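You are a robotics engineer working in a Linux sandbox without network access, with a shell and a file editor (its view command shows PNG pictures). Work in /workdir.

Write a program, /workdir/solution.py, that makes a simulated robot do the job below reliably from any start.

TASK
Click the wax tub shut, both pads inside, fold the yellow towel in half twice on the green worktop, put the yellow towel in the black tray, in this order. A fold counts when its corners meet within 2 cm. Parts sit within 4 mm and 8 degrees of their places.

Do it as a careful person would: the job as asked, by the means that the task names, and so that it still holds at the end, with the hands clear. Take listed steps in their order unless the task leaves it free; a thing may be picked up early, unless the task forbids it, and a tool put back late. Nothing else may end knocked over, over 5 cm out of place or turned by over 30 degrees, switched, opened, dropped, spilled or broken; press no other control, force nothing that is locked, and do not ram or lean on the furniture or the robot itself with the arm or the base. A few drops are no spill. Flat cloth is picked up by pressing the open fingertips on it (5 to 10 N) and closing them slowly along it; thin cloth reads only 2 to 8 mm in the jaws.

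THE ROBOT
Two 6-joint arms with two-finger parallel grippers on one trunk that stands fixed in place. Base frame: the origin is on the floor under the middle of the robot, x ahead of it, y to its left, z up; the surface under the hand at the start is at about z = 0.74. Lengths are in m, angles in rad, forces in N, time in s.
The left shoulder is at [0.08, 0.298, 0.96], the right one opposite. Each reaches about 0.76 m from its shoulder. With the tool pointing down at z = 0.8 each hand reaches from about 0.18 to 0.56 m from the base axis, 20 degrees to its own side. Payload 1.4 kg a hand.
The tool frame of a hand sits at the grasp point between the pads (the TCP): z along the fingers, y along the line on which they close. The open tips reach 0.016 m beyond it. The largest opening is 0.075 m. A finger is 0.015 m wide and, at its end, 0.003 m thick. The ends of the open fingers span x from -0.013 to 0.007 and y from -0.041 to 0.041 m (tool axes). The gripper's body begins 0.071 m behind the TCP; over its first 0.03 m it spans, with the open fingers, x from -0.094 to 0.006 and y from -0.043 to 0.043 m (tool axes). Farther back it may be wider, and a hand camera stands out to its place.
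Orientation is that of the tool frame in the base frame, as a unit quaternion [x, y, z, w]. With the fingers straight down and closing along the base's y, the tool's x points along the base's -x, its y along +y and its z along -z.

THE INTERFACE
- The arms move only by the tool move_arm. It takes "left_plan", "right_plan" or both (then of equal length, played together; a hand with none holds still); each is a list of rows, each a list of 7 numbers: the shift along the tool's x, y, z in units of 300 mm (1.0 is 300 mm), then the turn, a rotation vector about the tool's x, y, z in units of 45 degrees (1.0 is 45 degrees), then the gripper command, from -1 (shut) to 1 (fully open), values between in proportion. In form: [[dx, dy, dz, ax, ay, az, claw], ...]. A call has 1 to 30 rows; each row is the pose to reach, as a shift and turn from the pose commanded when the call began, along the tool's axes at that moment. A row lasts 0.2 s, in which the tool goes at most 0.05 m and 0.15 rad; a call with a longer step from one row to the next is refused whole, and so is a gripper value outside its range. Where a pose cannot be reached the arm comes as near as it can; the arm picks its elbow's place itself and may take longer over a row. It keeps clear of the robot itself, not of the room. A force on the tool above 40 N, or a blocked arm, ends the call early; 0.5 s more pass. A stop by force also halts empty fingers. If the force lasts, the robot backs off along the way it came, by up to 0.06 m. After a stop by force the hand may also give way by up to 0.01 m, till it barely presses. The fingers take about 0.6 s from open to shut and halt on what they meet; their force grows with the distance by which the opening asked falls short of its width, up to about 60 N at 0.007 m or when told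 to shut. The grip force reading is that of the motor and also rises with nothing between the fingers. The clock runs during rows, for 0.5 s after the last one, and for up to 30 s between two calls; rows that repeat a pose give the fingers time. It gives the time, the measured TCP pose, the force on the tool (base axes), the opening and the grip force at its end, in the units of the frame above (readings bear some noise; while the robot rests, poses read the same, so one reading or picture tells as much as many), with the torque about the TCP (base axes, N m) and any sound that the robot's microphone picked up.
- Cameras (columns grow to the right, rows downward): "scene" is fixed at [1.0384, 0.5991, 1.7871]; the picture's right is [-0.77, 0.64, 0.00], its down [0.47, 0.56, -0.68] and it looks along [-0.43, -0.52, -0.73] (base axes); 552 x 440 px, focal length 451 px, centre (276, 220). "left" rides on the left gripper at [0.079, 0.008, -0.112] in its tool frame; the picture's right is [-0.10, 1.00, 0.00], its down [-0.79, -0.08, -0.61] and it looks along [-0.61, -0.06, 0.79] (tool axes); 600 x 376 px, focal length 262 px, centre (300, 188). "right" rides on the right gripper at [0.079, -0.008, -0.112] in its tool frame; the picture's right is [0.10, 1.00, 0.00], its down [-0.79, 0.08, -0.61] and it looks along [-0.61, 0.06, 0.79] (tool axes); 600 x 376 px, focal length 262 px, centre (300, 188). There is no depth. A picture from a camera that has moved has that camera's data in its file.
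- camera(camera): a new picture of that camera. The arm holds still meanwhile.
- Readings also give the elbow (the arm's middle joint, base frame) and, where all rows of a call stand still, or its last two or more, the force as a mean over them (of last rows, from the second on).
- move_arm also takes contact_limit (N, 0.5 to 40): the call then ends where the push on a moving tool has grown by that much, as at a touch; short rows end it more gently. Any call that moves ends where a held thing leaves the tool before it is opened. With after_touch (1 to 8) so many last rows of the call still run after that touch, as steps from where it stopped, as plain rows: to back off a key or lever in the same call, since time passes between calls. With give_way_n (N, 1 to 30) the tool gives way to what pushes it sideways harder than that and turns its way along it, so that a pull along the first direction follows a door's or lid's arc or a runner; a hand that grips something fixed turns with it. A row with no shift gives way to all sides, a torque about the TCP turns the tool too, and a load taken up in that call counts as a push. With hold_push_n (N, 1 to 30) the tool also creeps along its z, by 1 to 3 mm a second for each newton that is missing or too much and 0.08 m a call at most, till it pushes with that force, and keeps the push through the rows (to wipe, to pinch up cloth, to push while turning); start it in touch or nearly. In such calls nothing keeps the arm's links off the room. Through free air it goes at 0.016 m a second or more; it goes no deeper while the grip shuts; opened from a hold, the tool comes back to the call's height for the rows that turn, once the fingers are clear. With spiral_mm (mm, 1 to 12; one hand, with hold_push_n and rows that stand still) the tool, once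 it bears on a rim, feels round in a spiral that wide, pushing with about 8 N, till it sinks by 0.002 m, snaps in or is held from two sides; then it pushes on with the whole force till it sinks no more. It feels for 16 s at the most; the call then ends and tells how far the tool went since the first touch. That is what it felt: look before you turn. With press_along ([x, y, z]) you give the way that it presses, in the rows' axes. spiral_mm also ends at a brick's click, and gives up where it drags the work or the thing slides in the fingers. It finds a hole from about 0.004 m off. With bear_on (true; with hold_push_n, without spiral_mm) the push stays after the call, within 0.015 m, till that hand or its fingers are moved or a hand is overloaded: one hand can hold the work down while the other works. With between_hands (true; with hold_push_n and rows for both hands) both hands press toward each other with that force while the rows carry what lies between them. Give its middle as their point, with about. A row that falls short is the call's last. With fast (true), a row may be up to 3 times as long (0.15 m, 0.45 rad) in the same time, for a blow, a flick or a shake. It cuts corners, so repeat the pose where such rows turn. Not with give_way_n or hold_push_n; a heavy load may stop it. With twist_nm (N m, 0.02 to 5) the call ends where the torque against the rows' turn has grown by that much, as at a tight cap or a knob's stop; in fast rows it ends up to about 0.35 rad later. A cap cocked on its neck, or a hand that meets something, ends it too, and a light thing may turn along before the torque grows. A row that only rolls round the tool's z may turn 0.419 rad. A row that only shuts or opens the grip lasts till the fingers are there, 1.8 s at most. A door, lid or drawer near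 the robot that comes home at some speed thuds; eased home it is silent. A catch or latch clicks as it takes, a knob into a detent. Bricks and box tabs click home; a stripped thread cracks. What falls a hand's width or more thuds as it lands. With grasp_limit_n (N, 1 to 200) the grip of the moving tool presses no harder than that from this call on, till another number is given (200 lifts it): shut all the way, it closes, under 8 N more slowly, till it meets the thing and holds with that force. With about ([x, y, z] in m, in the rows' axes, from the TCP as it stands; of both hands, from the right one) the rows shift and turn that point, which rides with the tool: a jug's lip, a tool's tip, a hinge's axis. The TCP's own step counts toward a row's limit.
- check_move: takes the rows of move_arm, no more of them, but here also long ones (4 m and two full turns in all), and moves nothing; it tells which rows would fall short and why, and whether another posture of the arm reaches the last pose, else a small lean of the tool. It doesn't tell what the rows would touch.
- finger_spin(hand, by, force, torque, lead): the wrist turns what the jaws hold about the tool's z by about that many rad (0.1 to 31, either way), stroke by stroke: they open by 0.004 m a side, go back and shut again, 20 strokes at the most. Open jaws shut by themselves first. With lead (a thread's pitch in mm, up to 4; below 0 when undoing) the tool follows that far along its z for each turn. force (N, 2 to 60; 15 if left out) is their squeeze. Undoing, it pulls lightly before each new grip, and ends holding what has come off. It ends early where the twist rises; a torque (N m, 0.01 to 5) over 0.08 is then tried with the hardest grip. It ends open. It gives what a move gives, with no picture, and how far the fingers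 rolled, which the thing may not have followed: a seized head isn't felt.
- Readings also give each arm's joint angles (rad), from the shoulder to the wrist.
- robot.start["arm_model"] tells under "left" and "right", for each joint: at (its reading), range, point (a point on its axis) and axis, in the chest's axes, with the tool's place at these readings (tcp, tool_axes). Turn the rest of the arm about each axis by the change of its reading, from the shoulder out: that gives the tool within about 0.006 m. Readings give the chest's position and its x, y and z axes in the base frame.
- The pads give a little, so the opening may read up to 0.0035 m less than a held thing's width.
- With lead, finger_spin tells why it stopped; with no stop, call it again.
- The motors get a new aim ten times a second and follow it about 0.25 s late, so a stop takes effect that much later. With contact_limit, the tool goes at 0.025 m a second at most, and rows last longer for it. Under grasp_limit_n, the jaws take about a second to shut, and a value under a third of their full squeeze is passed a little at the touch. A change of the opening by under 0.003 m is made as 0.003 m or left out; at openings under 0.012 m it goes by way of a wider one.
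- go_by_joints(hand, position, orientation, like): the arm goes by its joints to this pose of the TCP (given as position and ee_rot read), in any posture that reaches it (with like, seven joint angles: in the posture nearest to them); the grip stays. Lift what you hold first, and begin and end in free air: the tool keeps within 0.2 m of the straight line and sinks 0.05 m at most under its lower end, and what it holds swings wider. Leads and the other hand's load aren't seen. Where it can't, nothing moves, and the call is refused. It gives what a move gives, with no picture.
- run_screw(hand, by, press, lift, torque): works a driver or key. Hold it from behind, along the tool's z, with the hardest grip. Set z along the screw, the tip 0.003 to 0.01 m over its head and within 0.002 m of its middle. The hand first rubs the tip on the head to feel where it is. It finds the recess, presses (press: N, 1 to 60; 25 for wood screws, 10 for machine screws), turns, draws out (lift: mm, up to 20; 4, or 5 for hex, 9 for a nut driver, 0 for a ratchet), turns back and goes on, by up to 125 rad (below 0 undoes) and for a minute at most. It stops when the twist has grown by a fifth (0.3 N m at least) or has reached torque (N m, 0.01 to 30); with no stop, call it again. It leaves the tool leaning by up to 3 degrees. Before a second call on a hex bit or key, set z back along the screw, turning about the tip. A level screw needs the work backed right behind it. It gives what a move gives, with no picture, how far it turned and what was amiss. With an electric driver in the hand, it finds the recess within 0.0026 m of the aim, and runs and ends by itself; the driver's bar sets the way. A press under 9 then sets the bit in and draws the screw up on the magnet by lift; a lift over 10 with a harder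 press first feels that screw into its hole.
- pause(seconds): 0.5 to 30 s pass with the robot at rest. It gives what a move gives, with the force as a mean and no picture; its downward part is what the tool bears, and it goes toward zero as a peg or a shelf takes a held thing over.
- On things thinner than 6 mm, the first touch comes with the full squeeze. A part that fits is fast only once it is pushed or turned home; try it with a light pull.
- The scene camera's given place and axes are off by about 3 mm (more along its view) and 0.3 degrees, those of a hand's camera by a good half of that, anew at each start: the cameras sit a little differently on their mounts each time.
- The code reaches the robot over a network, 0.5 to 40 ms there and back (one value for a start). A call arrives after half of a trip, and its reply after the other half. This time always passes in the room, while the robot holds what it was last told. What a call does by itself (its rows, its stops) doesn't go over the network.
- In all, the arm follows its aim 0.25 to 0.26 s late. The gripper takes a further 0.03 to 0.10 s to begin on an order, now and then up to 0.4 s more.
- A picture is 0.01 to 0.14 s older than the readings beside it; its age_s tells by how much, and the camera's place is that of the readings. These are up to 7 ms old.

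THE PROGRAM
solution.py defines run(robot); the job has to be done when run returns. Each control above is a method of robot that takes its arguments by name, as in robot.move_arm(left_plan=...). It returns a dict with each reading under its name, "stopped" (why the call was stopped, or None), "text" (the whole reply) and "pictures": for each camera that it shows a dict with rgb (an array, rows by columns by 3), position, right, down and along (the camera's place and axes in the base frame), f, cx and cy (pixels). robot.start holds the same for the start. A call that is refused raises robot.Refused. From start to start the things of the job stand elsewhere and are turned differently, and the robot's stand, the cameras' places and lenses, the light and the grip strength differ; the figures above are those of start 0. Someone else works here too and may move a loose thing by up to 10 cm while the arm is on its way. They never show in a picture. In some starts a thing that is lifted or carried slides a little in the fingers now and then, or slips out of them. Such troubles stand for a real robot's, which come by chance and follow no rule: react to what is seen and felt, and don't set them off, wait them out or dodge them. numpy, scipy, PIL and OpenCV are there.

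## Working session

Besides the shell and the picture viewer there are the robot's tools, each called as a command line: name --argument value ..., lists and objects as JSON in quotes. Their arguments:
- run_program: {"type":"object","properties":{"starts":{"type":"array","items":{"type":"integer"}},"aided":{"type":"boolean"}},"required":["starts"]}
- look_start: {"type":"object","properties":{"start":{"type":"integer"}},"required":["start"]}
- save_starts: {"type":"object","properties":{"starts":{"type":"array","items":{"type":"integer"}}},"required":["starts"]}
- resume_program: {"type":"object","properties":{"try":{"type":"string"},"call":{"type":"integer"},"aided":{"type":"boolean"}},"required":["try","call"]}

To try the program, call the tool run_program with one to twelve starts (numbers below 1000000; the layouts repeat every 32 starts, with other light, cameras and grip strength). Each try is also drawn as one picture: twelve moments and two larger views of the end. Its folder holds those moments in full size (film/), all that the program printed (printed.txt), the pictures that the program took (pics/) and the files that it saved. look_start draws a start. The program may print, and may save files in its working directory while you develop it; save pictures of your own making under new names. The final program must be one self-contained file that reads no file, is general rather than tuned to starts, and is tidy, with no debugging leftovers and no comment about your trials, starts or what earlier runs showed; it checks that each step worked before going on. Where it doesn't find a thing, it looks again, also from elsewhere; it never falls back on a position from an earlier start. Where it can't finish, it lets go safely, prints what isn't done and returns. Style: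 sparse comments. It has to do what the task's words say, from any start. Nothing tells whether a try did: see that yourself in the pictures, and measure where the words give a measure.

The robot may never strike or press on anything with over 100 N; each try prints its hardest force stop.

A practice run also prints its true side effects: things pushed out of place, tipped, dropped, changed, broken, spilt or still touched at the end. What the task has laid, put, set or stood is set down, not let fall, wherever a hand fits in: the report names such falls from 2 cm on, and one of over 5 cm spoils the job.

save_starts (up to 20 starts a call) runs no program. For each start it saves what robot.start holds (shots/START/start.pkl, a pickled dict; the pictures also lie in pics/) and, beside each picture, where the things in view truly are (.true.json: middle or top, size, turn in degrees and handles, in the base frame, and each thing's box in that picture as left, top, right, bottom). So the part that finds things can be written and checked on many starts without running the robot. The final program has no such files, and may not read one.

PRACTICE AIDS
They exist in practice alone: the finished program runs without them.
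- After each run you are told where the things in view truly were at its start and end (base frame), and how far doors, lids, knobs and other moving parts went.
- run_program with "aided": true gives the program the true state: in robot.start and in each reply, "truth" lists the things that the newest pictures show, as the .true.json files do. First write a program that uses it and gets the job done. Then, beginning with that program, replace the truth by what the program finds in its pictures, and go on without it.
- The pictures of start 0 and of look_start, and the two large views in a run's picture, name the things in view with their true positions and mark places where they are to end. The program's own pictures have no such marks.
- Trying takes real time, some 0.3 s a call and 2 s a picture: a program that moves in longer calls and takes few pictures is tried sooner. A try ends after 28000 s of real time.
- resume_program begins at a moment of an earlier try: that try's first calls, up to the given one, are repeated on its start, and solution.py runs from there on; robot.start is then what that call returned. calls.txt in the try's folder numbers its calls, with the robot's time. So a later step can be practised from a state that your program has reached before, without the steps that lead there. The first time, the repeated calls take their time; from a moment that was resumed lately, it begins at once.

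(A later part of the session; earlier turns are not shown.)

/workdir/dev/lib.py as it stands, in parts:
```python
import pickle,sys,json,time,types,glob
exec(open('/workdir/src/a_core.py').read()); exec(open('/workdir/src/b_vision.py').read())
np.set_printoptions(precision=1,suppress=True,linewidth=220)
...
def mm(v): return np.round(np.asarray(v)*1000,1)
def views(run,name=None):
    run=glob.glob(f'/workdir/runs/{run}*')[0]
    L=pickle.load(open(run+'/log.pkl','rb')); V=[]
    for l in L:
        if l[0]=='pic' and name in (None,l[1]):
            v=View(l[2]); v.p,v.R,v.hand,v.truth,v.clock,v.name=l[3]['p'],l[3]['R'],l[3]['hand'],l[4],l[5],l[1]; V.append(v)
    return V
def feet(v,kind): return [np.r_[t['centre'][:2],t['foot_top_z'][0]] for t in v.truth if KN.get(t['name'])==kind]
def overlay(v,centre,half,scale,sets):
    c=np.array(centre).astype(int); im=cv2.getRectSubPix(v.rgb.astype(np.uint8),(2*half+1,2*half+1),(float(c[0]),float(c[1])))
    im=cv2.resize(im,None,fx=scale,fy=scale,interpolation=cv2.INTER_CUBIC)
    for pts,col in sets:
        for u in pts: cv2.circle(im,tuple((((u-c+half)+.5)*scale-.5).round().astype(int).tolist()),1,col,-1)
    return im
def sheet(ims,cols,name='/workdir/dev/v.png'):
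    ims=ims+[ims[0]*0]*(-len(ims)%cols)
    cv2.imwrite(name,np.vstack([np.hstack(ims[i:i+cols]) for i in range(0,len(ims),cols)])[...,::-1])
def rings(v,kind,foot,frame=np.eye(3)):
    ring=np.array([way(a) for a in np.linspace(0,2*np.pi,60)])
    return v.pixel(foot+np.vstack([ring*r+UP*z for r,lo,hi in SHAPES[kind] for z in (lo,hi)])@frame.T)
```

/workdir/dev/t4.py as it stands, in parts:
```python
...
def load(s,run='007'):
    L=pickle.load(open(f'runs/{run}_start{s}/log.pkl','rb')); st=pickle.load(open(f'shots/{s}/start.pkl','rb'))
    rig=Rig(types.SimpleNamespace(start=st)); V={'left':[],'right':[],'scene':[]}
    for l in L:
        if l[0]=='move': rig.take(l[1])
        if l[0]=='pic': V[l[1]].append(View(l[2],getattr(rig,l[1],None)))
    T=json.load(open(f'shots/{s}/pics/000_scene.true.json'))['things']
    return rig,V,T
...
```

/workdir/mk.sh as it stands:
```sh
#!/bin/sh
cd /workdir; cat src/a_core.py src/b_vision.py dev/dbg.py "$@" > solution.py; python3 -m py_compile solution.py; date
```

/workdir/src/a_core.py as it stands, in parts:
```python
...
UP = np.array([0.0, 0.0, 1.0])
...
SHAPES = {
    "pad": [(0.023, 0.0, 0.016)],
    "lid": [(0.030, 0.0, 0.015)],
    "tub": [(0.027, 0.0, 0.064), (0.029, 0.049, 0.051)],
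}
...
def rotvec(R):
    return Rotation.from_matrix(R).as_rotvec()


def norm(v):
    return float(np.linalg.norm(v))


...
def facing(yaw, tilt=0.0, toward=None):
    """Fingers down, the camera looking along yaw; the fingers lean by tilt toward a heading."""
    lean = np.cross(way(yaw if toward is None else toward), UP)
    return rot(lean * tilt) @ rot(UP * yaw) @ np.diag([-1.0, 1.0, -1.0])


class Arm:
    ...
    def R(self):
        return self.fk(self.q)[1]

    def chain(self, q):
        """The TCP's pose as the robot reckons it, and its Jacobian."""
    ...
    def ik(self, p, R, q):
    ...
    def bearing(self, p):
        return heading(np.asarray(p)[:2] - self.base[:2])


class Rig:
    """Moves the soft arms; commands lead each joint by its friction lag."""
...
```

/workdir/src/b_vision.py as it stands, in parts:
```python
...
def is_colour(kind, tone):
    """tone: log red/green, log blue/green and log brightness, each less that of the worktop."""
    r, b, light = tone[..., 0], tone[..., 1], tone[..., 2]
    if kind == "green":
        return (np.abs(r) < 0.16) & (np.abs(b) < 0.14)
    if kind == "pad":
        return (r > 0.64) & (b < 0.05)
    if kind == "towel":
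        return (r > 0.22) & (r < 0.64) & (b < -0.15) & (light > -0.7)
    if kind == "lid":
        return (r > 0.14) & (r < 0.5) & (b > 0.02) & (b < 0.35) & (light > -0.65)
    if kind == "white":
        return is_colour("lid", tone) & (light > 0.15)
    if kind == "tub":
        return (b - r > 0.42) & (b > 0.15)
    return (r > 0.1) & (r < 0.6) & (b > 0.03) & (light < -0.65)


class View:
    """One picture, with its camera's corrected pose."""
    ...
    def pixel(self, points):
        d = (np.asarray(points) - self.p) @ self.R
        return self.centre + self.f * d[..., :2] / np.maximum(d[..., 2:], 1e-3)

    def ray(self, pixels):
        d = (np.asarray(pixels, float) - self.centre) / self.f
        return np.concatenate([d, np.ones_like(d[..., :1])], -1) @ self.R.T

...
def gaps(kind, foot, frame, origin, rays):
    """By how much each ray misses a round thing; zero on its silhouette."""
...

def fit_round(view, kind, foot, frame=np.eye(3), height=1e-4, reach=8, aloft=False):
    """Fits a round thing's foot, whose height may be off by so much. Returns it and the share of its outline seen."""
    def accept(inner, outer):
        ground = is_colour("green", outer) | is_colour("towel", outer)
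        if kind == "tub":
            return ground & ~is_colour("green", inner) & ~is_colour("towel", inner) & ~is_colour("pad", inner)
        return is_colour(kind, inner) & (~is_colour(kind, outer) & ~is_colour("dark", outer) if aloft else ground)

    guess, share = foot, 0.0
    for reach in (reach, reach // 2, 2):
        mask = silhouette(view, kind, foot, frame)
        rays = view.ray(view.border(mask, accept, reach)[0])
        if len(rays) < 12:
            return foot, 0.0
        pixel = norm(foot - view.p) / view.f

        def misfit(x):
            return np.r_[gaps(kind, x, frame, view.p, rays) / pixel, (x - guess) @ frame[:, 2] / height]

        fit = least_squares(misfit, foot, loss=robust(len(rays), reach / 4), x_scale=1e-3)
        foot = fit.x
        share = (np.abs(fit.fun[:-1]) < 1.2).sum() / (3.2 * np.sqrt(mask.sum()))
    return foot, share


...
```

run_program --starts '[1,5,9,14,22,28]' --aided true

```text
start 1: the program ran to its end; ended at 45 s after 52 calls; force stops 0; side effects: none; picture: runs/010_start1/film.png
truly, at the start (base frame, m): wax tub middle [0.474, 0.49, 0.772], turned -164.0 degrees; wax pad middle [0.36, 0.364, 0.748], turned -97.0 degrees; wax pad middle [0.516, 0.244, 0.748], turned 112.0 degrees; tub lid middle [0.497, 0.383, 0.747], turned -170.0 degrees; yellow towel middle [0.548, 0.026, 0.744], its own corners [[0.344, 0.162, 0.744], [0.402, -0.176, 0.743], [0.754, -0.119, 0.745], [0.692, 0.231, 0.744]], 98% lying open; green worktop top [0.652, 0.0, 0.74], turned -90.0 degrees; black tray top [0.51, -0.35, 0.744], turned -90.0 degrees
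truly, at the end (base frame, m): wax tub middle [0.412, 0.46, 0.772], turned -162.0 degrees; wax pad middle [0.36, 0.364, 0.748], turned -97.0 degrees; wax pad middle [0.516, 0.244, 0.748], turned 112.0 degrees; tub lid middle [0.497, 0.383, 0.747], turned -170.0 degrees; yellow towel middle [0.548, 0.026, 0.744], its own corners [[0.344, 0.162, 0.744], [0.402, -0.176, 0.743], [0.754, -0.119, 0.745], [0.692, 0.231, 0.744]], 98% lying open; green worktop top [0.652, 0.0, 0.74], turned -90.0 degrees; black tray top [0.51, -0.35, 0.744], turned -90.0 degrees; black tray middle [0.51, -0.35, 0.76], turned -90.0 degrees
   8.3 calibrated [np.int64(22), np.int64(14)] [array([ 0.6,  0.1,  0.1,  0.1,  0. , -1.8]), array([ 0.8,  0.2,  0.3,  2. ,  1.9, -2. ])] [[340.9, 164.0], [395.9, -176.5], [749.1, -121.6], [690.1, 229.8]]
   8.3    TOWEL  [[344, 162, 744], [402, -176, 743], [754, -119, 745], [692, 231, 744]] 0.757 0.98
  18.0 tub 0.12 [474.6 491.3 737.4] 0.8322774517494386 TRUE [474. 490. 740.] tilt 0
  19.2 tub 0.1 [473.9 485.4 737.7] 0.04653450789476234 TRUE [420. 461. 740.] tilt 0
  20.3 tub 0.08 [473.9 485.4 737.7] 0.0 TRUE [407. 454. 740.] tilt 0
  25.0 pad 0.1 [361.6 367.5 734. ] 0.9795768253325423 TRUE [360. 364. 740.] tilt 0
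  26.3 pad 0.06 [361.5 367.5 734.9] 0.9628772483029768 TRUE [360. 364. 740.] tilt 0
  27.5 pad 0.035 [362.  367.3 735.5] 0.9883155671085403 TRUE [360. 364. 740.] tilt 0
  30.6 floor | l tip [361.  371.8 754.1] F [-2.5 -2.6 12.4] w 74.8 g 0
  32.5 floor | l tip [363.2 375.2 752.3] F [-3.7 -2.3 16.7] w 74.8 g 0
  38.0 lid 0.1 [497.8 384.1 738.1] 0.9243570801169623 TRUE [497. 383. 740.] tilt 0
  39.3 lid 0.06 [498.1 384.3 738.5] 0.9461978706868083 TRUE [497. 383. 740.] tilt 0
  40.5 lid 0.035 [498.5 384.2 738.6] 0.9628372344027073 TRUE [497. 383. 740.] tilt 0
  43.3 floor | l tip [496.3 385.5 743.1] F [1.8 0.9 5.3] w 75.1 g 0
  44.7 floor | l tip [496.3 385.5 742.6] F [-2.8 -0.9  6.2] w 75.1 g 0

start 5: the program ran to its end; ended at 39 s after 52 calls; force stops 0; side effects: none; picture: runs/010_start5/film.png
truly, at the start (base frame, m): wax tub middle [0.343, 0.304, 0.772], turned -173.0 degrees; wax pad middle [0.528, 0.32, 0.748], turned 60.0 degrees; wax pad middle [0.434, 0.446, 0.748], turned -103.0 degrees; tub lid middle [0.209, 0.316, 0.747], turned -86.0 degrees; yellow towel middle [0.45, 0.013, 0.744], its own corners [[0.25, 0.155, 0.744], [0.299, -0.185, 0.743], [0.652, -0.137, 0.745], [0.599, 0.214, 0.744]], 98% lying open; green worktop top [0.502, 0.0, 0.74], turned -90.0 degrees; black tray top [0.36, -0.35, 0.744], turned -90.0 degrees; black tray middle [0.36, -0.35, 0.76], turned -90.0 degrees
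truly, at the end (base frame, m): wax tub middle [0.343, 0.304, 0.772], turned -173.0 degrees; wax pad middle [0.528, 0.32, 0.748], turned 60.0 degrees; wax pad middle [0.434, 0.446, 0.748], turned -103.0 degrees; tub lid middle [0.209, 0.316, 0.747], turned -86.0 degrees; yellow towel middle [0.45, 0.013, 0.744], its own corners [[0.25, 0.155, 0.744], [0.299, -0.185, 0.743], [0.652, -0.137, 0.745], [0.599, 0.214, 0.744]], 98% lying open; green worktop top [0.502, 0.0, 0.74], turned -90.0 degrees; black tray top [0.36, -0.35, 0.744], turned -90.0 degrees; black tray middle [0.36, -0.35, 0.76], turned -90.0 degrees
([ 0.4,  0.3,  0.2, -0.3, -0.3, -2.6])] [[246.4, 157.4], [294.5, -187.2], [649.7, -140.7], [599.1, 214.4]]
   8.1    TOWEL  [[250, 155, 744], [299, -185, 743], [652, -137, 745], [599, 214, 744]] 0.757 0.98
  16.4 tub 0.12 [341.1 307.  741.8] 0.7483484833208975 TRUE [343. 304. 740.] tilt 0
  17.6 tub 0.1 [341.2 306.9 740.8] 0.7820673966438718 TRUE [343. 304. 740.] tilt 0
  18.7 tub 0.08 [340.7 307.1 741.4] 0.7565608114488974 TRUE [343. 304. 740.] tilt 0
  23.6 pad 0.1 [436.9 448.9 735. ] 0.9659116490733185 TRUE [434. 446. 740.] tilt 0
  24.9 pad 0.06 [436.3 448.5 735.9] 0.9882117688026185 TRUE [434. 446. 740.] tilt 0
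  26.0 pad 0.035 [436.2 448.5 736.5] 0.972543549450266 TRUE [434. 446. 740.] tilt 0
  28.9 floor | l tip [435.4 449.1 743.3] F [-3.  -1.4  5. ] w 75.2 g 0
  30.2 floor | l tip [435.5 449.2 742.9] F [-2.  -0.7  6.2] w 75.2 g 0
  33.6 TEXT ["left hand out of reach, approached as far as the arm can: row 14 (row 14: the arm would meet the robot's body; short by 0.025 m and 0.017 rad)"]
  34.4 TEXT ["left hand out of reach, approached as far as the arm can: row 1 (row 1: the arm would meet the robot's body; short by 0.025 m and 0.017 rad)"]
  35.1 TEXT ["left hand out of reach, approached as far as the arm can: row 1 (row 1: the arm would meet the robot's body; short by 0.03 m and 0.035 rad)"]
  35.1 lid 0.1 [205.3 319.6 740.2] 0.9518896834929692 TRUE [209. 316. 740.] tilt 0
  35.8 TEXT ["left hand out of reach, approached as far as the arm can: row 1 (row 1: the arm would meet the robot's body; short by 0.034 m and 0.017 rad)"]
  35.8 lid 0.06 [205.3 319.6 740.2] 0.9560292756646018 TRUE [209. 316. 740.] tilt 0
  36.6 TEXT ["left hand out of reach, approached as far as the arm can: row 1 (row 1: the arm would meet the robot's body; short by 0.033 m and 0.017 rad)"]
  36.6 lid 0.035 [205.2 319.7 740.4] 0.9508405587296829 TRUE [209. 316. 740.] tilt 0
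  37.3 TEXT ["left hand out of reach, approached as far as the arm can: row 1 (row 1: the arm would meet the robot's body; short by 0.016 m and 0.017 rad)"]
  38.1 TEXT ["left hand out of reach, approached as far as the arm can: row 1 (row 1: the arm would meet the robot's body; short by 0.01 m and 0.017 rad)"]
  38.1 floor | l tip [226.4 331.8 849. ] F [ 2.7  0.5 -0.4] w 75.2 g 0
  38.8 TEXT ["left hand out of reach, approached as far as the arm can: row 1 (row 1: the arm would meet the robot's body; short by 0.011 m and 0.017 rad)"]
  38.8 floor | l tip [226.4 331.7 849. ] F [ 2.3  0.6 -1.5] w 75.2 g 0

start 9: the program ran to its end; ended at 43 s after 52 calls; force stops 0; side effects: none; picture: runs/010_start9/film.png
truly, at the start (base frame, m): wax tub middle [0.337, 0.311, 0.772], turned 58.0 degrees; wax pad middle [0.194, 0.422, 0.748], turned -1.0 degrees; wax pad middle [0.479, 0.297, 0.748], turned -117.0 degrees; tub lid middle [0.306, 0.437, 0.747], turned -92.0 degrees; yellow towel middle [0.501, 0.014, 0.744], its own corners [[0.3, 0.155, 0.744], [0.351, -0.185, 0.743], [0.704, -0.135, 0.745], [0.649, 0.216, 0.744]], 97% lying open; green worktop top [0.502, 0.0, 0.74], turned -90.0 degrees; black tray top [0.36, -0.35, 0.744], turned -90.0 degrees
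truly, at the end (base frame, m): wax tub middle [0.337, 0.311, 0.772], turned 58.0 degrees; wax pad middle [0.194, 0.422, 0.748], turned -1.0 degrees; wax pad middle [0.479, 0.297, 0.748], turned -117.0 degrees; tub lid middle [0.306, 0.437, 0.747], turned -92.0 degrees; yellow towel middle [0.501, 0.014, 0.744], its own corners [[0.3, 0.155, 0.744], [0.351, -0.185, 0.743], [0.704, -0.135, 0.745], [0.649, 0.216, 0.744]], 97% lying open; green worktop top [0.502, 0.0, 0.74], turned -90.0 degrees; black tray top [0.36, -0.35, 0.744], turned -90.0 degrees; black tray middle [0.36, -0.35, 0.76], turned -90.0 degrees
   8.6 calibrated [np.int64(19), np.int64(14)] [array([0.2, 0.3, 0.5, 3.6, 0. , 0.8]), array([ 0.2,  0.3,  0.2, -3.3, -2.8,  0.7])] [[293.0, 156.0], [344.3, -185.8], [698.0, -134.7], [643.7, 217.9]]
   8.6    TOWEL  [[300, 155, 744], [351, -185, 743], [704, -135, 745], [649, 216, 744]] 0.757 0.97
  16.7 tub 0.12 [332.2 312.4 742. ] 0.876778707813167 TRUE [337. 311. 740.] tilt 0
  17.9 tub 0.1 [332.2 312.9 741.6] 0.8935544587017241 TRUE [337. 311. 740.] tilt 0
  19.0 tub 0.08 [332.1 312.3 741.6] 0.9037961491728828 TRUE [337. 311. 740.] tilt 0
  23.7 pad 0.1 [477.9 297.4 734.6] 0.9829360241523025 TRUE [479. 297. 740.] tilt 0
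  25.0 pad 0.06 [477.3 297.  736. ] 0.984513972407017 TRUE [479. 297. 740.] tilt 0
  26.1 pad 0.035 [478.  296.8 735.8] 0.976755923047275 TRUE [479. 297. 740.] tilt 0
  29.0 floor | l tip [477.2 296.8 739.2] F [-0.1  0.8  3.6] w 75.0 g 0
  30.1 floor | l tip [477.5 296.8 738.7] F [ 3.1 -1.1  7.8] w 74.9 g 0
  36.0 lid 0.1 [303.1 440.9 740.5] 0.9072943773526829 TRUE [306. 437. 740.] tilt 0
  37.4 lid 0.06 [302.9 441.1 740.9] 0.9398953991506382 TRUE [306. 437. 740.] tilt 0
  38.5 lid 0.035 [303.5 441.3 740.5] 0.9562368382584902 TRUE [306. 437. 740.] tilt 0
  41.4 floor | l tip [302.8 440.2 741.5] F [-0.8 -1.4  5.1] w 75.0 g 0
  42.7 floor | l tip [302.7 440.1 740.6] F [-1.4 -1.9 10.5] w 74.8 g 0

start 14: the program ran to its end; ended at 44 s after 52 calls; force stops 0; side effects: none; picture: runs/010_start14/film.png
truly, at the start (base frame, m): wax tub middle [0.494, 0.206, 0.772], turned 133.0 degrees; wax pad middle [0.29, 0.193, 0.748], turned 155.0 degrees; wax pad middle [0.461, 0.355, 0.748], turned -132.0 degrees; tub lid middle [0.321, 0.313, 0.747], turned 43.0 degrees; yellow towel middle [0.458, -0.081, 0.744], its own corners [[0.256, 0.057, 0.744], [0.31, -0.281, 0.743], [0.663, -0.228, 0.745], [0.604, 0.123, 0.744]], 98% lying open; green worktop top [0.552, -0.1, 0.74], turned -90.0 degrees; black tray top [0.41, -0.45, 0.744], turned -90.0 degrees
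truly, at the end (base frame, m): wax tub middle [0.494, 0.206, 0.772], turned 133.0 degrees; wax pad middle [0.29, 0.193, 0.748], turned 155.0 degrees; wax pad middle [0.461, 0.355, 0.748], turned -132.0 degrees; tub lid middle [0.321, 0.313, 0.747], turned 43.0 degrees; yellow towel middle [0.458, -0.081, 0.744], its own corners [[0.256, 0.057, 0.744], [0.31, -0.281, 0.743], [0.663, -0.228, 0.745], [0.604, 0.123, 0.744]], 98% lying open; green worktop top [0.552, -0.1, 0.74], turned -90.0 degrees; black tray top [0.41, -0.45, 0.744], turned -90.0 degrees; black tray middle [0.41, -0.45, 0.76], turned -90.0 degrees
   8.5 calibrated [np.int64(22), np.int64(17)] [array([ 0.4,  0.1,  0.5, -1.9,  0.3, -1.9]), array([ 0.4,  0.3,  0.5, -0.6, -0.3,  2.4])] [[252.3, 58.6], [306.1, -283.3], [660.2, -230.8], [602.3, 120.9]]
   8.5    TOWEL  [[256, 57, 744], [310, -281, 743], [663, -228, 745], [604, 123, 744]] 0.757 0.98
  17.3 tub 0.12 [492.7 206.3 740.5] 0.8491277512313352 TRUE [494. 206. 740.] tilt 0
  18.5 tub 0.1 [492.6 206.2 739. ] 0.8394503498300819 TRUE [494. 206. 740.] tilt 0
  19.7 tub 0.08 [492.8 206.3 739.1] 0.8535329252568782 TRUE [494. 206. 740.] tilt 0
  24.8 pad 0.1 [462.3 357.5 734.4] 0.9904882329314394 TRUE [461. 355. 740.] tilt 0
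  26.2 pad 0.06 [462.5 357.1 734.7] 0.9976472183857269 TRUE [461. 355. 740.] tilt 0
  27.3 pad 0.035 [462.5 356.7 735.2] 0.9875576212240857 TRUE [461. 355. 740.] tilt 0
  30.0 floor | l tip [458.9 356.1 742.9] F [-2.2 -1.3  4.6] w 74.8 g 0
  31.4 floor | l tip [458.9 356.1 742.7] F [-4.4 -2.1  7.4] w 74.8 g 0
  36.7 lid 0.1 [320.  315.6 737.6] 0.9664347283007839 TRUE [321. 313. 740.] tilt 0
  38.1 lid 0.06 [319.5 315.  737.9] 0.9562369028041655 TRUE [321. 313. 740.] tilt 0
  39.2 lid 0.035 [319.7 315.2 738.1] 0.9961662155935703 TRUE [321. 313. 740.] tilt 0
  42.2 floor | l tip [318.9 314.6 743.3] F [ 1.1 -0.4 10.1] w 74.6 g 0
  43.5 floor | l tip [318.7 314.6 743. ] F [-1.  -0.6 12.3] w 74.6 g 0

start 22: the program ran to its end; ended at 46 s after 52 calls; force stops 0; side effects: none; picture: runs/010_start22/film.png
truly, at the start (base frame, m): wax tub middle [0.308, 0.513, 0.772], turned -179.0 degrees; wax pad middle [0.348, 0.246, 0.748], turned 36.0 degrees; wax pad middle [0.491, 0.424, 0.748], turned 131.0 degrees; tub lid middle [0.335, 0.374, 0.747], turned -47.0 degrees; yellow towel middle [0.431, 0.003, 0.744], its own corners [[0.233, 0.148, 0.744], [0.276, -0.192, 0.743], [0.631, -0.151, 0.745], [0.584, 0.202, 0.744]], 98% lying open; green worktop top [0.502, 0.0, 0.74], turned -90.0 degrees; black tray top [0.36, -0.35, 0.744], turned -90.0 degrees; black tray middle [0.36, -0.35, 0.76], turned -90.0 degrees
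truly, at the end (base frame, m): wax tub middle [0.308, 0.513, 0.772], turned -179.0 degrees; wax pad middle [0.348, 0.246, 0.748], turned 36.0 degrees; wax pad middle [0.491, 0.424, 0.748], turned 131.0 degrees; tub lid middle [0.335, 0.374, 0.747], turned -47.0 degrees; yellow towel middle [0.431, 0.003, 0.744], its own corners [[0.233, 0.148, 0.744], [0.276, -0.192, 0.743], [0.631, -0.151, 0.745], [0.584, 0.202, 0.744]], 98% lying open; green worktop top [0.502, 0.0, 0.74], turned -90.0 degrees; black tray top [0.36, -0.35, 0.744], turned -90.0 degrees; black tray middle [0.36, -0.35, 0.76], turned -90.0 degrees
   8.9 calibrated [np.int64(19), np.int64(15)] [array([ 0.1, -0.1,  0.4, -1.5, -0.2, -5.2]), array([ 0.5,  0.2,  0.3, -0.7,  0.3,  0.3])] [[231.0, 150.9], [273.5, -191.3], [626.3, -150.5], [581.3, 201.4]]
   8.9    TOWEL  [[233, 148, 744], [276, -192, 743], [631, -151, 745], [584, 202, 744]] 0.757 0.98
  18.9 tub 0.12 [309.8 517.5 741.5] 0.921449845605069 TRUE [308. 513. 740.] tilt 0
  20.1 tub 0.1 [310.  517.9 741.1] 0.9408394451931351 TRUE [308. 513. 740.] tilt 0
  21.3 tub 0.08 [310.5 517.7 740.8] 0.9433240964449474 TRUE [308. 513. 740.] tilt 0
  26.7 pad 0.1 [504.7 430.  739.4] 0.9667631575649015 TRUE [491. 424. 740.] tilt 0
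  28.0 pad 0.06 [496.2 428.4 737.4] 0.983429180826668 TRUE [491. 424. 740.] tilt 0
  29.2 pad 0.035 [495.9 428.2 736. ] 0.9731891200782562 TRUE [491. 424. 740.] tilt 0
  32.1 floor | l tip [494.5 427.6 745.3] F [ 2.8 -0.2  6.2] w 74.9 g 0
  33.7 floor | l tip [494.5 427.6 745.2] F [ 1.9 -0.7  8.6] w 74.9 g 0
  39.3 lid 0.1 [337.3 377.4 737.6] 0.959868324397344 TRUE [335. 374. 740.] tilt 0
  40.7 lid 0.06 [337.8 377.3 738.1] 0.9598473654827215 TRUE [335. 374. 740.] tilt 0
  41.8 lid 0.035 [337.9 378.3 738.3] 0.9787453559984496 TRUE [335. 374. 740.] tilt 0
  44.8 floor | l tip [336.  377.3 744.3] F [-3.2 -1.5  7. ] w 75.0 g 0
  46.3 floor | l tip [335.8 377.3 744.1] F [-0.1  0.5 12.3] w 75.0 g 0

start 28: the program ran to its end; ended at 45 s after 52 calls; force stops 0; side effects: none; picture: runs/010_start28/film.png
truly, at the start (base frame, m): wax tub middle [0.417, 0.42, 0.772], turned 35.0 degrees; wax pad middle [0.484, 0.191, 0.748], turned 110.0 degrees; wax pad middle [0.418, 0.279, 0.748], turned -163.0 degrees; tub lid middle [0.345, 0.186, 0.747], turned -46.0 degrees; yellow towel middle [0.435, -0.071, 0.744], its own corners [[0.223, 0.053, 0.744], [0.301, -0.281, 0.743], [0.649, -0.204, 0.745], [0.566, 0.142, 0.744]], 98% lying open; green worktop top [0.552, -0.1, 0.74], turned -90.0 degrees; black tray top [0.41, -0.45, 0.744], turned -90.0 degrees
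truly, at the end (base frame, m): wax tub middle [0.417, 0.42, 0.772], turned 35.0 degrees; wax pad middle [0.484, 0.191, 0.748], turned 110.0 degrees; wax pad middle [0.427, 0.364, 0.748], turned -164.0 degrees; tub lid middle [0.345, 0.186, 0.747], turned -46.0 degrees; yellow towel middle [0.435, -0.071, 0.744], its own corners [[0.223, 0.053, 0.744], [0.301, -0.281, 0.743], [0.649, -0.204, 0.745], [0.566, 0.142, 0.744]], 98% lying open; green worktop top [0.552, -0.1, 0.74], turned -90.0 degrees; black tray top [0.41, -0.45, 0.744], turned -90.0 degrees; black tray middle [0.41, -0.45, 0.76], turned -90.0 degrees
   8.7 calibrated [np.int64(19), np.int64(16)] [array([ 0.3,  0.2, -0.1, -4.2, -0.3,  1.9]), array([ 0.2,  0.2,  0.3,  1.7, -2.2, -0.3])] [[218.7, 54.2], [297.5, -283.2], [646.2, -205.6], [563.3, 143.3]]
   8.7    TOWEL  [[223, 53, 744], [301, -281, 743], [649, -204, 745], [566, 142, 744]] 0.757 0.98
  18.3 tub 0.12 [415.  421.9 738.8] 0.816420989891048 TRUE [417. 420. 740.] tilt 0
  19.5 tub 0.1 [414.9 421.5 738.5] 0.8988249683613617 TRUE [417. 420. 740.] tilt 0
  20.7 tub 0.08 [414.7 422.  739.3] 0.8597182912433643 TRUE [417. 420. 740.] tilt 0
  25.9 pad 0.1 [417.4 279.7 733.2] 0.9550093625347311 TRUE [418. 279. 740.] tilt 0
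  27.2 pad 0.06 [419.6 301.2 733.8] 0.9694234446416397 TRUE [421. 301. 740.] tilt 0
  28.6 pad 0.035 [419.6 301.2 733.8] 0.0 TRUE [427. 363. 740.] tilt 0
  31.6 floor | l tip [417.3 300.8 740.9] F [-1.5 -0.4  4.6] w 75.0 g 0
  33.0 floor | l tip [417.2 300.8 740.8] F [ 0.  -1.3  6.5] w 75.0 g 0
  38.4 lid 0.1 [341.4 187.7 737. ] 0.9443716956492177 TRUE [345. 186. 740.] tilt 0
  39.8 lid 0.06 [341.4 188.1 737.5] 0.967135144088122 TRUE [345. 186. 740.] tilt 0
  40.9 lid 0.035 [341.4 188.2 737.6] 0.9886729851002143 TRUE [345. 186. 740.] tilt 0
  43.9 floor | l tip [339.9 189.  741.1] F [ 1.2 -0.6  6.2] w 75.0 g 0
  45.3 floor | l tip [339.8 188.9 741. ] F [-1.4  1.3  7.1] w 75.0 g 0
```

```bash
cd /workdir && python3 - <<'EOF'
import pickle,numpy as np
np.set_printoptions(precision=1,suppress=True,linewidth=200)
L=pickle.load(open('runs/010_start22/log.pkl','rb'))
for l in L:
    if l[0]=='move': c=l[1]['clock']
    if 24<locals().get('c',0)<30:
        if l[0]=='play': d=l[1]['left']; print(c,len(d['cmd']),'moved',(d['q']-d['q0'])*1000,'lag',(d['cmd'][-1]-d['q'])*1000,d['q'].round(2).tolist())
        if l[0]=='pic': print('pic',l[1],l[2]['age_s'],l[2]['position']*1000,l[3]['p']*1000,[t['centre'] for t in l[4] if 'pad' in t['name']])
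EOF
cat > dev/e9.py <<'EOF'
def run(robot):
    rig = Rig(robot); a = rig.left
    def check(p, R):
        q, e = a.ik(p, R, np.array([-a.bearing(p), 0.7, 1.4, 0.8, 1.57, 0.0]))
        p0, R0, _ = a.chain(a.sent); p1, R1, _ = a.chain(q)
        t = time.time()
        r = robot.check_move(left_plan=[np.r_[R0.T @ (p1 - p0) / 0.3, rotvec(R0.T @ R1) / (np.pi / 4), 1].tolist()])
        return e, r
    print(check(np.array([.3, .3, .845]), facing(0)))
    print(check(np.array([.2, .3, .845]), facing(0)))
    for y in (.3, .42, .1, 0):
      for yaw in (0, -.8, -1.57, .8):
        for z in (.745, .845, .92):
            s = ''
            for x in (.12, .15, .18, .21, .24):
                e, r = check(np.array([x, y, z]), facing(yaw)); s += '?' if e > 3e-4 else 'B' if 'body' in r['text'] else 'x' if 'short' in r['text'] else '.'
            print(y, yaw, z, s)
    print(r)
    print(robot.go_by_joints(hand='left', position=rig.reply['left_position'], orientation=rig.reply['left_ee_rot'])['text'])
EOF
./mk.sh dev/e9.py
```

```text
25.3 3 moved [ -21.3  152.8 -445.7  201.1    2.1   -7. ] lag [ -3.3 -14.2  24.8  -2.9   1.2 -12.6] [-0.3, 1.18, 0.34, 1.55, 1.57, 0.09]
pic left 0.103 [435.7 412.9 993.8] [432.  421.2 997.4] [[0.348, 0.246, 0.748], [0.491, 0.424, 0.748]]
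26.7 4 moved [   3.9 -144.4  454.4 -201.     0.    -6. ] lag [  2.   -9.4 -28.7  -5.4   1.1  -6.5] [-0.29, 1.04, 0.79, 1.35, 1.57, 0.08]
pic left 0.107 [415.8 406.2 963.7] [411.  415.8 965.9] [[0.348, 0.246, 0.748], [0.491, 0.424, 0.748]]
28.0 4 moved [  7.5 136.6 -81.6 -60.9  -0.2   9. ] lag [  7.8  11.9 -22.8  -4.8   1.3  10.2] [-0.28, 1.18, 0.71, 1.29, 1.57, 0.09]
pic left 0.102 [432.8 406.9 917.5] [427.5 417.9 920.9] [[0.348, 0.246, 0.748], [0.491, 0.424, 0.748]]
29.2 3 moved [  -2.7  -52.9  173.8 -132.     0.3   -0.1] lag [ -0.3 -26.3   9.2  -9.5   1.   -2.2] [-0.29, 1.12, 0.89, 1.16, 1.57, 0.09]
pic left 0.083 [424.2 405.5 898.4] [419.  415.4 900.7] [[0.348, 0.246, 0.748], [0.491, 0.424, 0.748]]
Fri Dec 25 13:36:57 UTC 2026
```

run_program --starts '[5]' --aided true

```text
start 5: the program ran to its end; ended at 2 s after 243 calls; force stops 0; side effects: none; picture: runs/011_start5/film.png
truly, at the start (base frame, m): wax tub middle [0.343, 0.304, 0.772], turned -173.0 degrees; wax pad middle [0.528, 0.32, 0.748], turned 60.0 degrees; wax pad middle [0.434, 0.446, 0.748], turned -103.0 degrees; tub lid middle [0.209, 0.316, 0.747], turned -86.0 degrees; yellow towel middle [0.45, 0.013, 0.744], its own corners [[0.25, 0.155, 0.744], [0.299, -0.185, 0.743], [0.652, -0.137, 0.745], [0.599, 0.214, 0.744]], 98% lying open; green worktop top [0.502, 0.0, 0.74], turned -90.0 degrees; black tray top [0.36, -0.35, 0.744], turned -90.0 degrees; black tray middle [0.36, -0.35, 0.76], turned -90.0 degrees
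truly, at the end (base frame, m): wax tub middle [0.343, 0.304, 0.772], turned -173.0 degrees; wax pad middle [0.528, 0.32, 0.748], turned 60.0 degrees; wax pad middle [0.434, 0.446, 0.748], turned -103.0 degrees; tub lid middle [0.209, 0.316, 0.747], turned -86.0 degrees; yellow towel middle [0.45, 0.013, 0.744], its own corners [[0.25, 0.155, 0.744], [0.299, -0.185, 0.743], [0.652, -0.137, 0.745], [0.599, 0.214, 0.744]], 98% lying open; green worktop top [0.502, 0.0, 0.74], turned -90.0 degrees; black tray top [0.36, -0.35, 0.744], turned -90.0 degrees; black tray middle [0.36, -0.35, 0.76], turned -90.0 degrees
 0.8 0.745 BBxxx
0 0.8 0.845 xxxxx
0 0.8 0.92 xxxxx
{'stopped': None, 'text': 'left hand would fall short: row 1 (row 1: the arm would meet the other arm; short by 0.105 m and 0.244 rad; no clear posture reaches the last pose from here; it does with the tool turned by [-0.367, -0.384, 0.0] rad about the base axes)', 'left hand would fall short': 'row 1 (row 1: the arm would meet the other arm; short by 0.105 m and 0.244 rad; no clear posture reaches the last pose from here; it does with the tool turned by [-0.367, -0.384, 0.0] rad about the base axes)', 'truth': [{'name': 'wax tub', 'centre': [0.343, 0.304, 0.772], 'size': [0.059, 0.058, 0.064], 'yaw': -173.0, 'tilt': 0, 'foot_top_z': [0.74, 0.804]}, {'name': 'wax pad', 'centre': [0.528, 0.32, 0.748], 'size': [0.046, 0.046, 0.016], 'yaw': 60.0, 'tilt': 0, 'foot_top_z': [0.74, 0.756]}, {'name': 'wax pad', 'centre': [0.434, 0.446, 0.748], 'size': [0.046, 0.046, 0.016], 'yaw': -103.0, 'tilt': 0, 'foot_top_z': [0.74, 0.756]}, {'name': 'tub lid', 'centre': [0.209, 0.316, 0.747], 'size': [0.06, 0.06, 0.015], 'yaw': -86.0, 'tilt': 0, 'foot_top_z': [0.74, 0.755]}, {'name': 'yellow towel', 'centre': [0.45, 0.013, 0.744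], 'corners': [[0.652, -0.137, 0.745], [0.599, 0.214, 0.744], [0.25, 0.155, 0.744], [0.299, -0.185, 0.743]], 'top_z': 0.757, 'own_corners': [[0.25, 0.155, 0.744], [0.299, -0.185, 0.743], [0.652, -0.137, 0.745], [0.599, 0.214, 0.744]], 'lies_open': 0.98}, {'name': 'green worktop', 'top': [0.502, 0.0, 0.74], 'size': [1.18, 0.67], 'yaw': -90.0}, {'name': 'black tray', 'top': [0.36, -0.35, 0.744], 'size': [0.248, 0.248], 'yaw': -90.0}, {'name': 'black tray', 'centre': [0.36, -0.35, 0.76], 'size': [0.26, 0.26, 0.04], 'yaw': -90.0, 'tilt': 0, 'foot_top_z': [0.74, 0.78]}], 'pictures': {}}
clock: 2.2
left_position: [0.3225, 0.3275, 0.9696]
left_ee_rot: [0.009, 1.0, -0.002, 0.005]
left_contact_force: [0.2, -0.1, 0.4]
left_ft_torque: [-0.01, -0.01, -0.01]
left_grip_width: 0.0752
left_grip_force: 0.0
left_joint angles: [-0.089, 0.129, 0.0, 1.728, 1.276, 1.566, -0.108]
left_elbow: [0.114, 0.3049, 1.2222]
right_position: [0.2705, -0.0324, 0.9704]
right_ee_rot: [-0.007, 1.0, 0.002, 0.003]
right_contact_force: [0.0, -0.1, -0.3]
right_ft_torque: [-0.03, -0.01, -0.01]
right_grip_width: 0.0752
right_grip_force: 0.0
right_joint angles: [0.813, 0.372, 0.0, 1.419, 1.344, 1.574, 0.799]
right_elbow: [0.14, -0.2162, 1.206]
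chest position: [-0.0, 0.0002, 0.9599]
chest axes: [[1.0, 0.0, 0.0], [0.0, 1.0, 0.0], [0.0, 0.0, 1.0]]
```

```bash
cd /workdir && cut -c1-330 runs/011_start5/printed.txt | head -52
```

```text
(5.841176267833282e-06, {'stopped': None, 'text': 'every row is in reach', 'every row is in reach': '', 'truth': [{'name': 'wax tub', 'centre': [0.343, 0.304, 0.772], 'size': [0.059, 0.058, 0.064], 'yaw': -173.0, 'tilt': 0, 'foot_top_z': [0.74, 0.804]}, {'name': 'wax pad', 'centre': [0.528, 0.32, 0.748], 'size': [0.046, 0.046, 0
(1.7613326246837563e-07, {'stopped': None, 'text': "left hand would fall short: row 1 (row 1: the arm would meet the robot's body; short by 0.027 m and 0.0 rad; no clear posture reaches the last pose from here; it does with the tool turned by [-0.192, 0.192, 0.0] rad about the base axes)", 'left hand would fall short': "row 1 (r
0.3 0 0.745 BBB..
0.3 0 0.845 BBBB.
0.3 0 0.92 BB...
0.3 -0.8 0.745 BBBB.
0.3 -0.8 0.845 BBB..
0.3 -0.8 0.92 BB...
0.3 -1.57 0.745 ?BBB.
0.3 -1.57 0.845 BBB..
0.3 -1.57 0.92 BB...
0.3 0.8 0.745 BBBB.
0.3 0.8 0.845 BBB..
0.3 0.8 0.92 BB...
0.42 0 0.745 BB...
0.42 0 0.845 BB...
0.42 0 0.92 .....
0.42 -0.8 0.745 BBBB.
0.42 -0.8 0.845 BBB..
0.42 -0.8 0.92 .....
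0.42 -1.57 0.745 ???B.
0.42 -1.57 0.845 ???..
0.42 -1.57 0.92 ???..
0.42 0.8 0.745 BBB..
0.42 0.8 0.845 BB...
0.42 0.8 0.92 .....
0.1 0 0.745 BB...
0.1 0 0.845 BBxxx
0.1 0 0.92 ....x
0.1 -0.8 0.745 BBBxx
0.1 -0.8 0.845 Bxxxx
0.1 -0.8 0.92 ....x
0.1 -1.57 0.745 BBBxx
0.1 -1.57 0.845 Bxxxx
0.1 -1.57 0.92 .xxxx
0.1 0.8 0.745 BBB..
0.1 0.8 0.845 BBB..
0.1 0.8 0.92 .....
0 0 0.745 xxxxx
0 0 0.845 xxxxx
0 0 0.92 xxxxx
0 -0.8 0.745 xxxxx
0 -0.8 0.845 xxxxx
0 -0.8 0.92 xxxxx
0 -1.57 0.745 xxxxx
0 -1.57 0.845 xxxxx
0 -1.57 0.92 xxxxx
0 0.8 0.745 BBxxx
0 0.8 0.845 xxxxx
0 0.8 0.92 xxxxx
{'stopped': None, 'text': 'left hand would fall short: row 1 (row 1: the arm would meet the other arm; short by 0.105 m and 0.244 rad; no clear posture reaches the last pose from here; it does with the tool turned by [-0.367, -0.384, 0.0] rad about the base axes)', 'left hand would fall short': 'row 1 (row 1: the arm would meet 
clock: 2.2
```

```bash
cd /workdir && python3 - <<'EOF'
s=open('src/b_vision.py').read()
s=s.replace("reach=8, aloft=False):","reach=8, close=False):")
s=s.replace('''        if kind == "tub":
            return ground & ~is_colour("green", inner) & ~is_colour("towel", inner) & ~is_colour("pad", inner)
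        return is_colour(kind, inner) & (~is_colour(kind, outer) & ~is_colour("dark", outer) if aloft else ground)
''','''        if kind == "tub" and not close:
            return ground & ~is_colour("green", inner) & ~is_colour("towel", inner) & ~is_colour("pad", inner)
        if kind != "tub" and close:
            ground = ~is_colour(kind, outer) & ~is_colour("dark", outer)
        return ground & is_colour(kind, inner)
''')
open('src/b_vision.py','w').write(s)
EOF
cat > dev/t8.py <<'EOF'
exec(open('/workdir/dev/lib.py').read())
last=[]; _b=View.border
def border(self,*a):
    r=_b(self,*a); last[:]=[r[0]]; return r
View.border=border
D={k:[] for k in SHAPES}; ims=[]
for s in (1,5,9,14,22,28):
    V=[v for v in views(f'010_start{s}','left') if v.clock>12]
    for k in SHAPES:
        obs=[]
        for v in V:
            f=min(feet(v,k),key=lambda f:norm(f-v.hand[0]))
            if norm((f-v.hand[0])[:2])>.012 or (k!='tub' and v.hand[0][2]<.765): continue
            g,sh=fit_round(v,k,f,height=.01,reach=14,close=k=='tub')
            if sh>.4: obs.append((v,last[0],g))
        if len(obs)>=3:
            D[k].append((s,obs))
            if k=='tub':
                v,e,g=obs[-1]; ims.append(overlay(v,v.pixel(g+UP*.04),62,5,[(rings(v,k,g),(0,255,255)),(e,(255,0,0))]))
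sheet(ims,3)
def shape(k,x):
    if k=='tub': return [(.027+x[0],0,.064+x[1]),(.029+x[2],.049+x[3],.051+x[3])]
    return [((.023 if k=='pad' else .03)+x[0],0,(.016 if k=='pad' else .015)+x[1])]
for k in SHAPES:
    n=len(D[k])
    def res(x):
        SHAPES[k]=shape(k,x); R=[]; i=4+3*n
        for j,(s,obs) in enumerate(D[k]):
            for v,e,g in obs:
                f=obs[-1][2]+x[4+3*j:7+3*j]+x[i:i+3]; i+=3
                R.append(gaps(k,f,np.eye(3),v.p,v.ray(e))*v.f/norm(f-v.p)*.3)
        return np.r_[np.concatenate(R),x[4+3*n:]/.0005,x[:4]/.003]
    m=sum(len(o) for s,o in D[k])
    x=least_squares(res,np.zeros(4+3*n+3*m),x_scale=1e-3,loss='soft_l1',f_scale=.3).x; res(x)
    print(k,[mm(p).tolist() for p in SHAPES[k]])
    for s,obs in D[k]: print('   ',s,[mm(fit_round(v,k,g,height=.01,reach=4,close=k=='tub')[0][2]) for v,e,g in obs])
EOF
python3 dev/t8.py
```

```text
pad [[22.2, 0.0, 11.7]]
    1 [np.float64(746.8), np.float64(747.4), np.float64(748.2), np.float64(747.3), np.float64(746.8)]
    5 [np.float64(749.8), np.float64(749.9), np.float64(749.2), np.float64(748.5), np.float64(748.4)]
    9 [np.float64(749.7), np.float64(750.2), np.float64(748.9), np.float64(748.7), np.float64(747.8)]
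    14 [np.float64(746.8), np.float64(747.4), np.float64(748.2), np.float64(747.3), np.float64(746.8)]
    22 [np.float64(749.7), np.float64(754.1), np.float64(747.7)]
    28 [np.float64(746.4), np.float64(747.5), np.float64(747.6)]
lid [[29.2, 0.0, 13.5]]
    1 [np.float64(743.8), np.float64(743.2), np.float64(744.9), np.float64(744.2), np.float64(743.7)]
    9 [np.float64(747.7), np.float64(747.2), np.float64(747.6), np.float64(747.0), np.float64(746.1)]
    14 [np.float64(743.8), np.float64(743.2), np.float64(744.9), np.float64(744.2), np.float64(743.7)]
    22 [np.float64(744.3), np.float64(744.6), np.float64(744.9), np.float64(744.4), np.float64(743.9)]
    28 [np.float64(743.4), np.float64(742.8), np.float64(744.3), np.float64(743.8), np.float64(743.2)]
tub [[27.1, 0.0, 66.0], [29.6, 52.4, 54.4]]
    1 [np.float64(738.0), np.float64(737.2), np.float64(736.9), np.float64(735.5), np.float64(735.7)]
    5 [np.float64(738.1), np.float64(738.5), np.float64(738.6), np.float64(737.7), np.float64(738.3)]
    9 [np.float64(737.8), np.float64(740.4), np.float64(738.4), np.float64(738.2), np.float64(738.2)]
    14 [np.float64(738.0), np.float64(737.2), np.float64(736.9), np.float64(735.5), np.float64(735.7)]
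    22 [np.float64(738.3), np.float64(738.9), np.float64(737.7), np.float64(737.7), np.float64(737.5)]
    28 [np.float64(735.5), np.float64(736.2), np.float64(735.4), np.float64(735.3), np.float64(735.9)]
```

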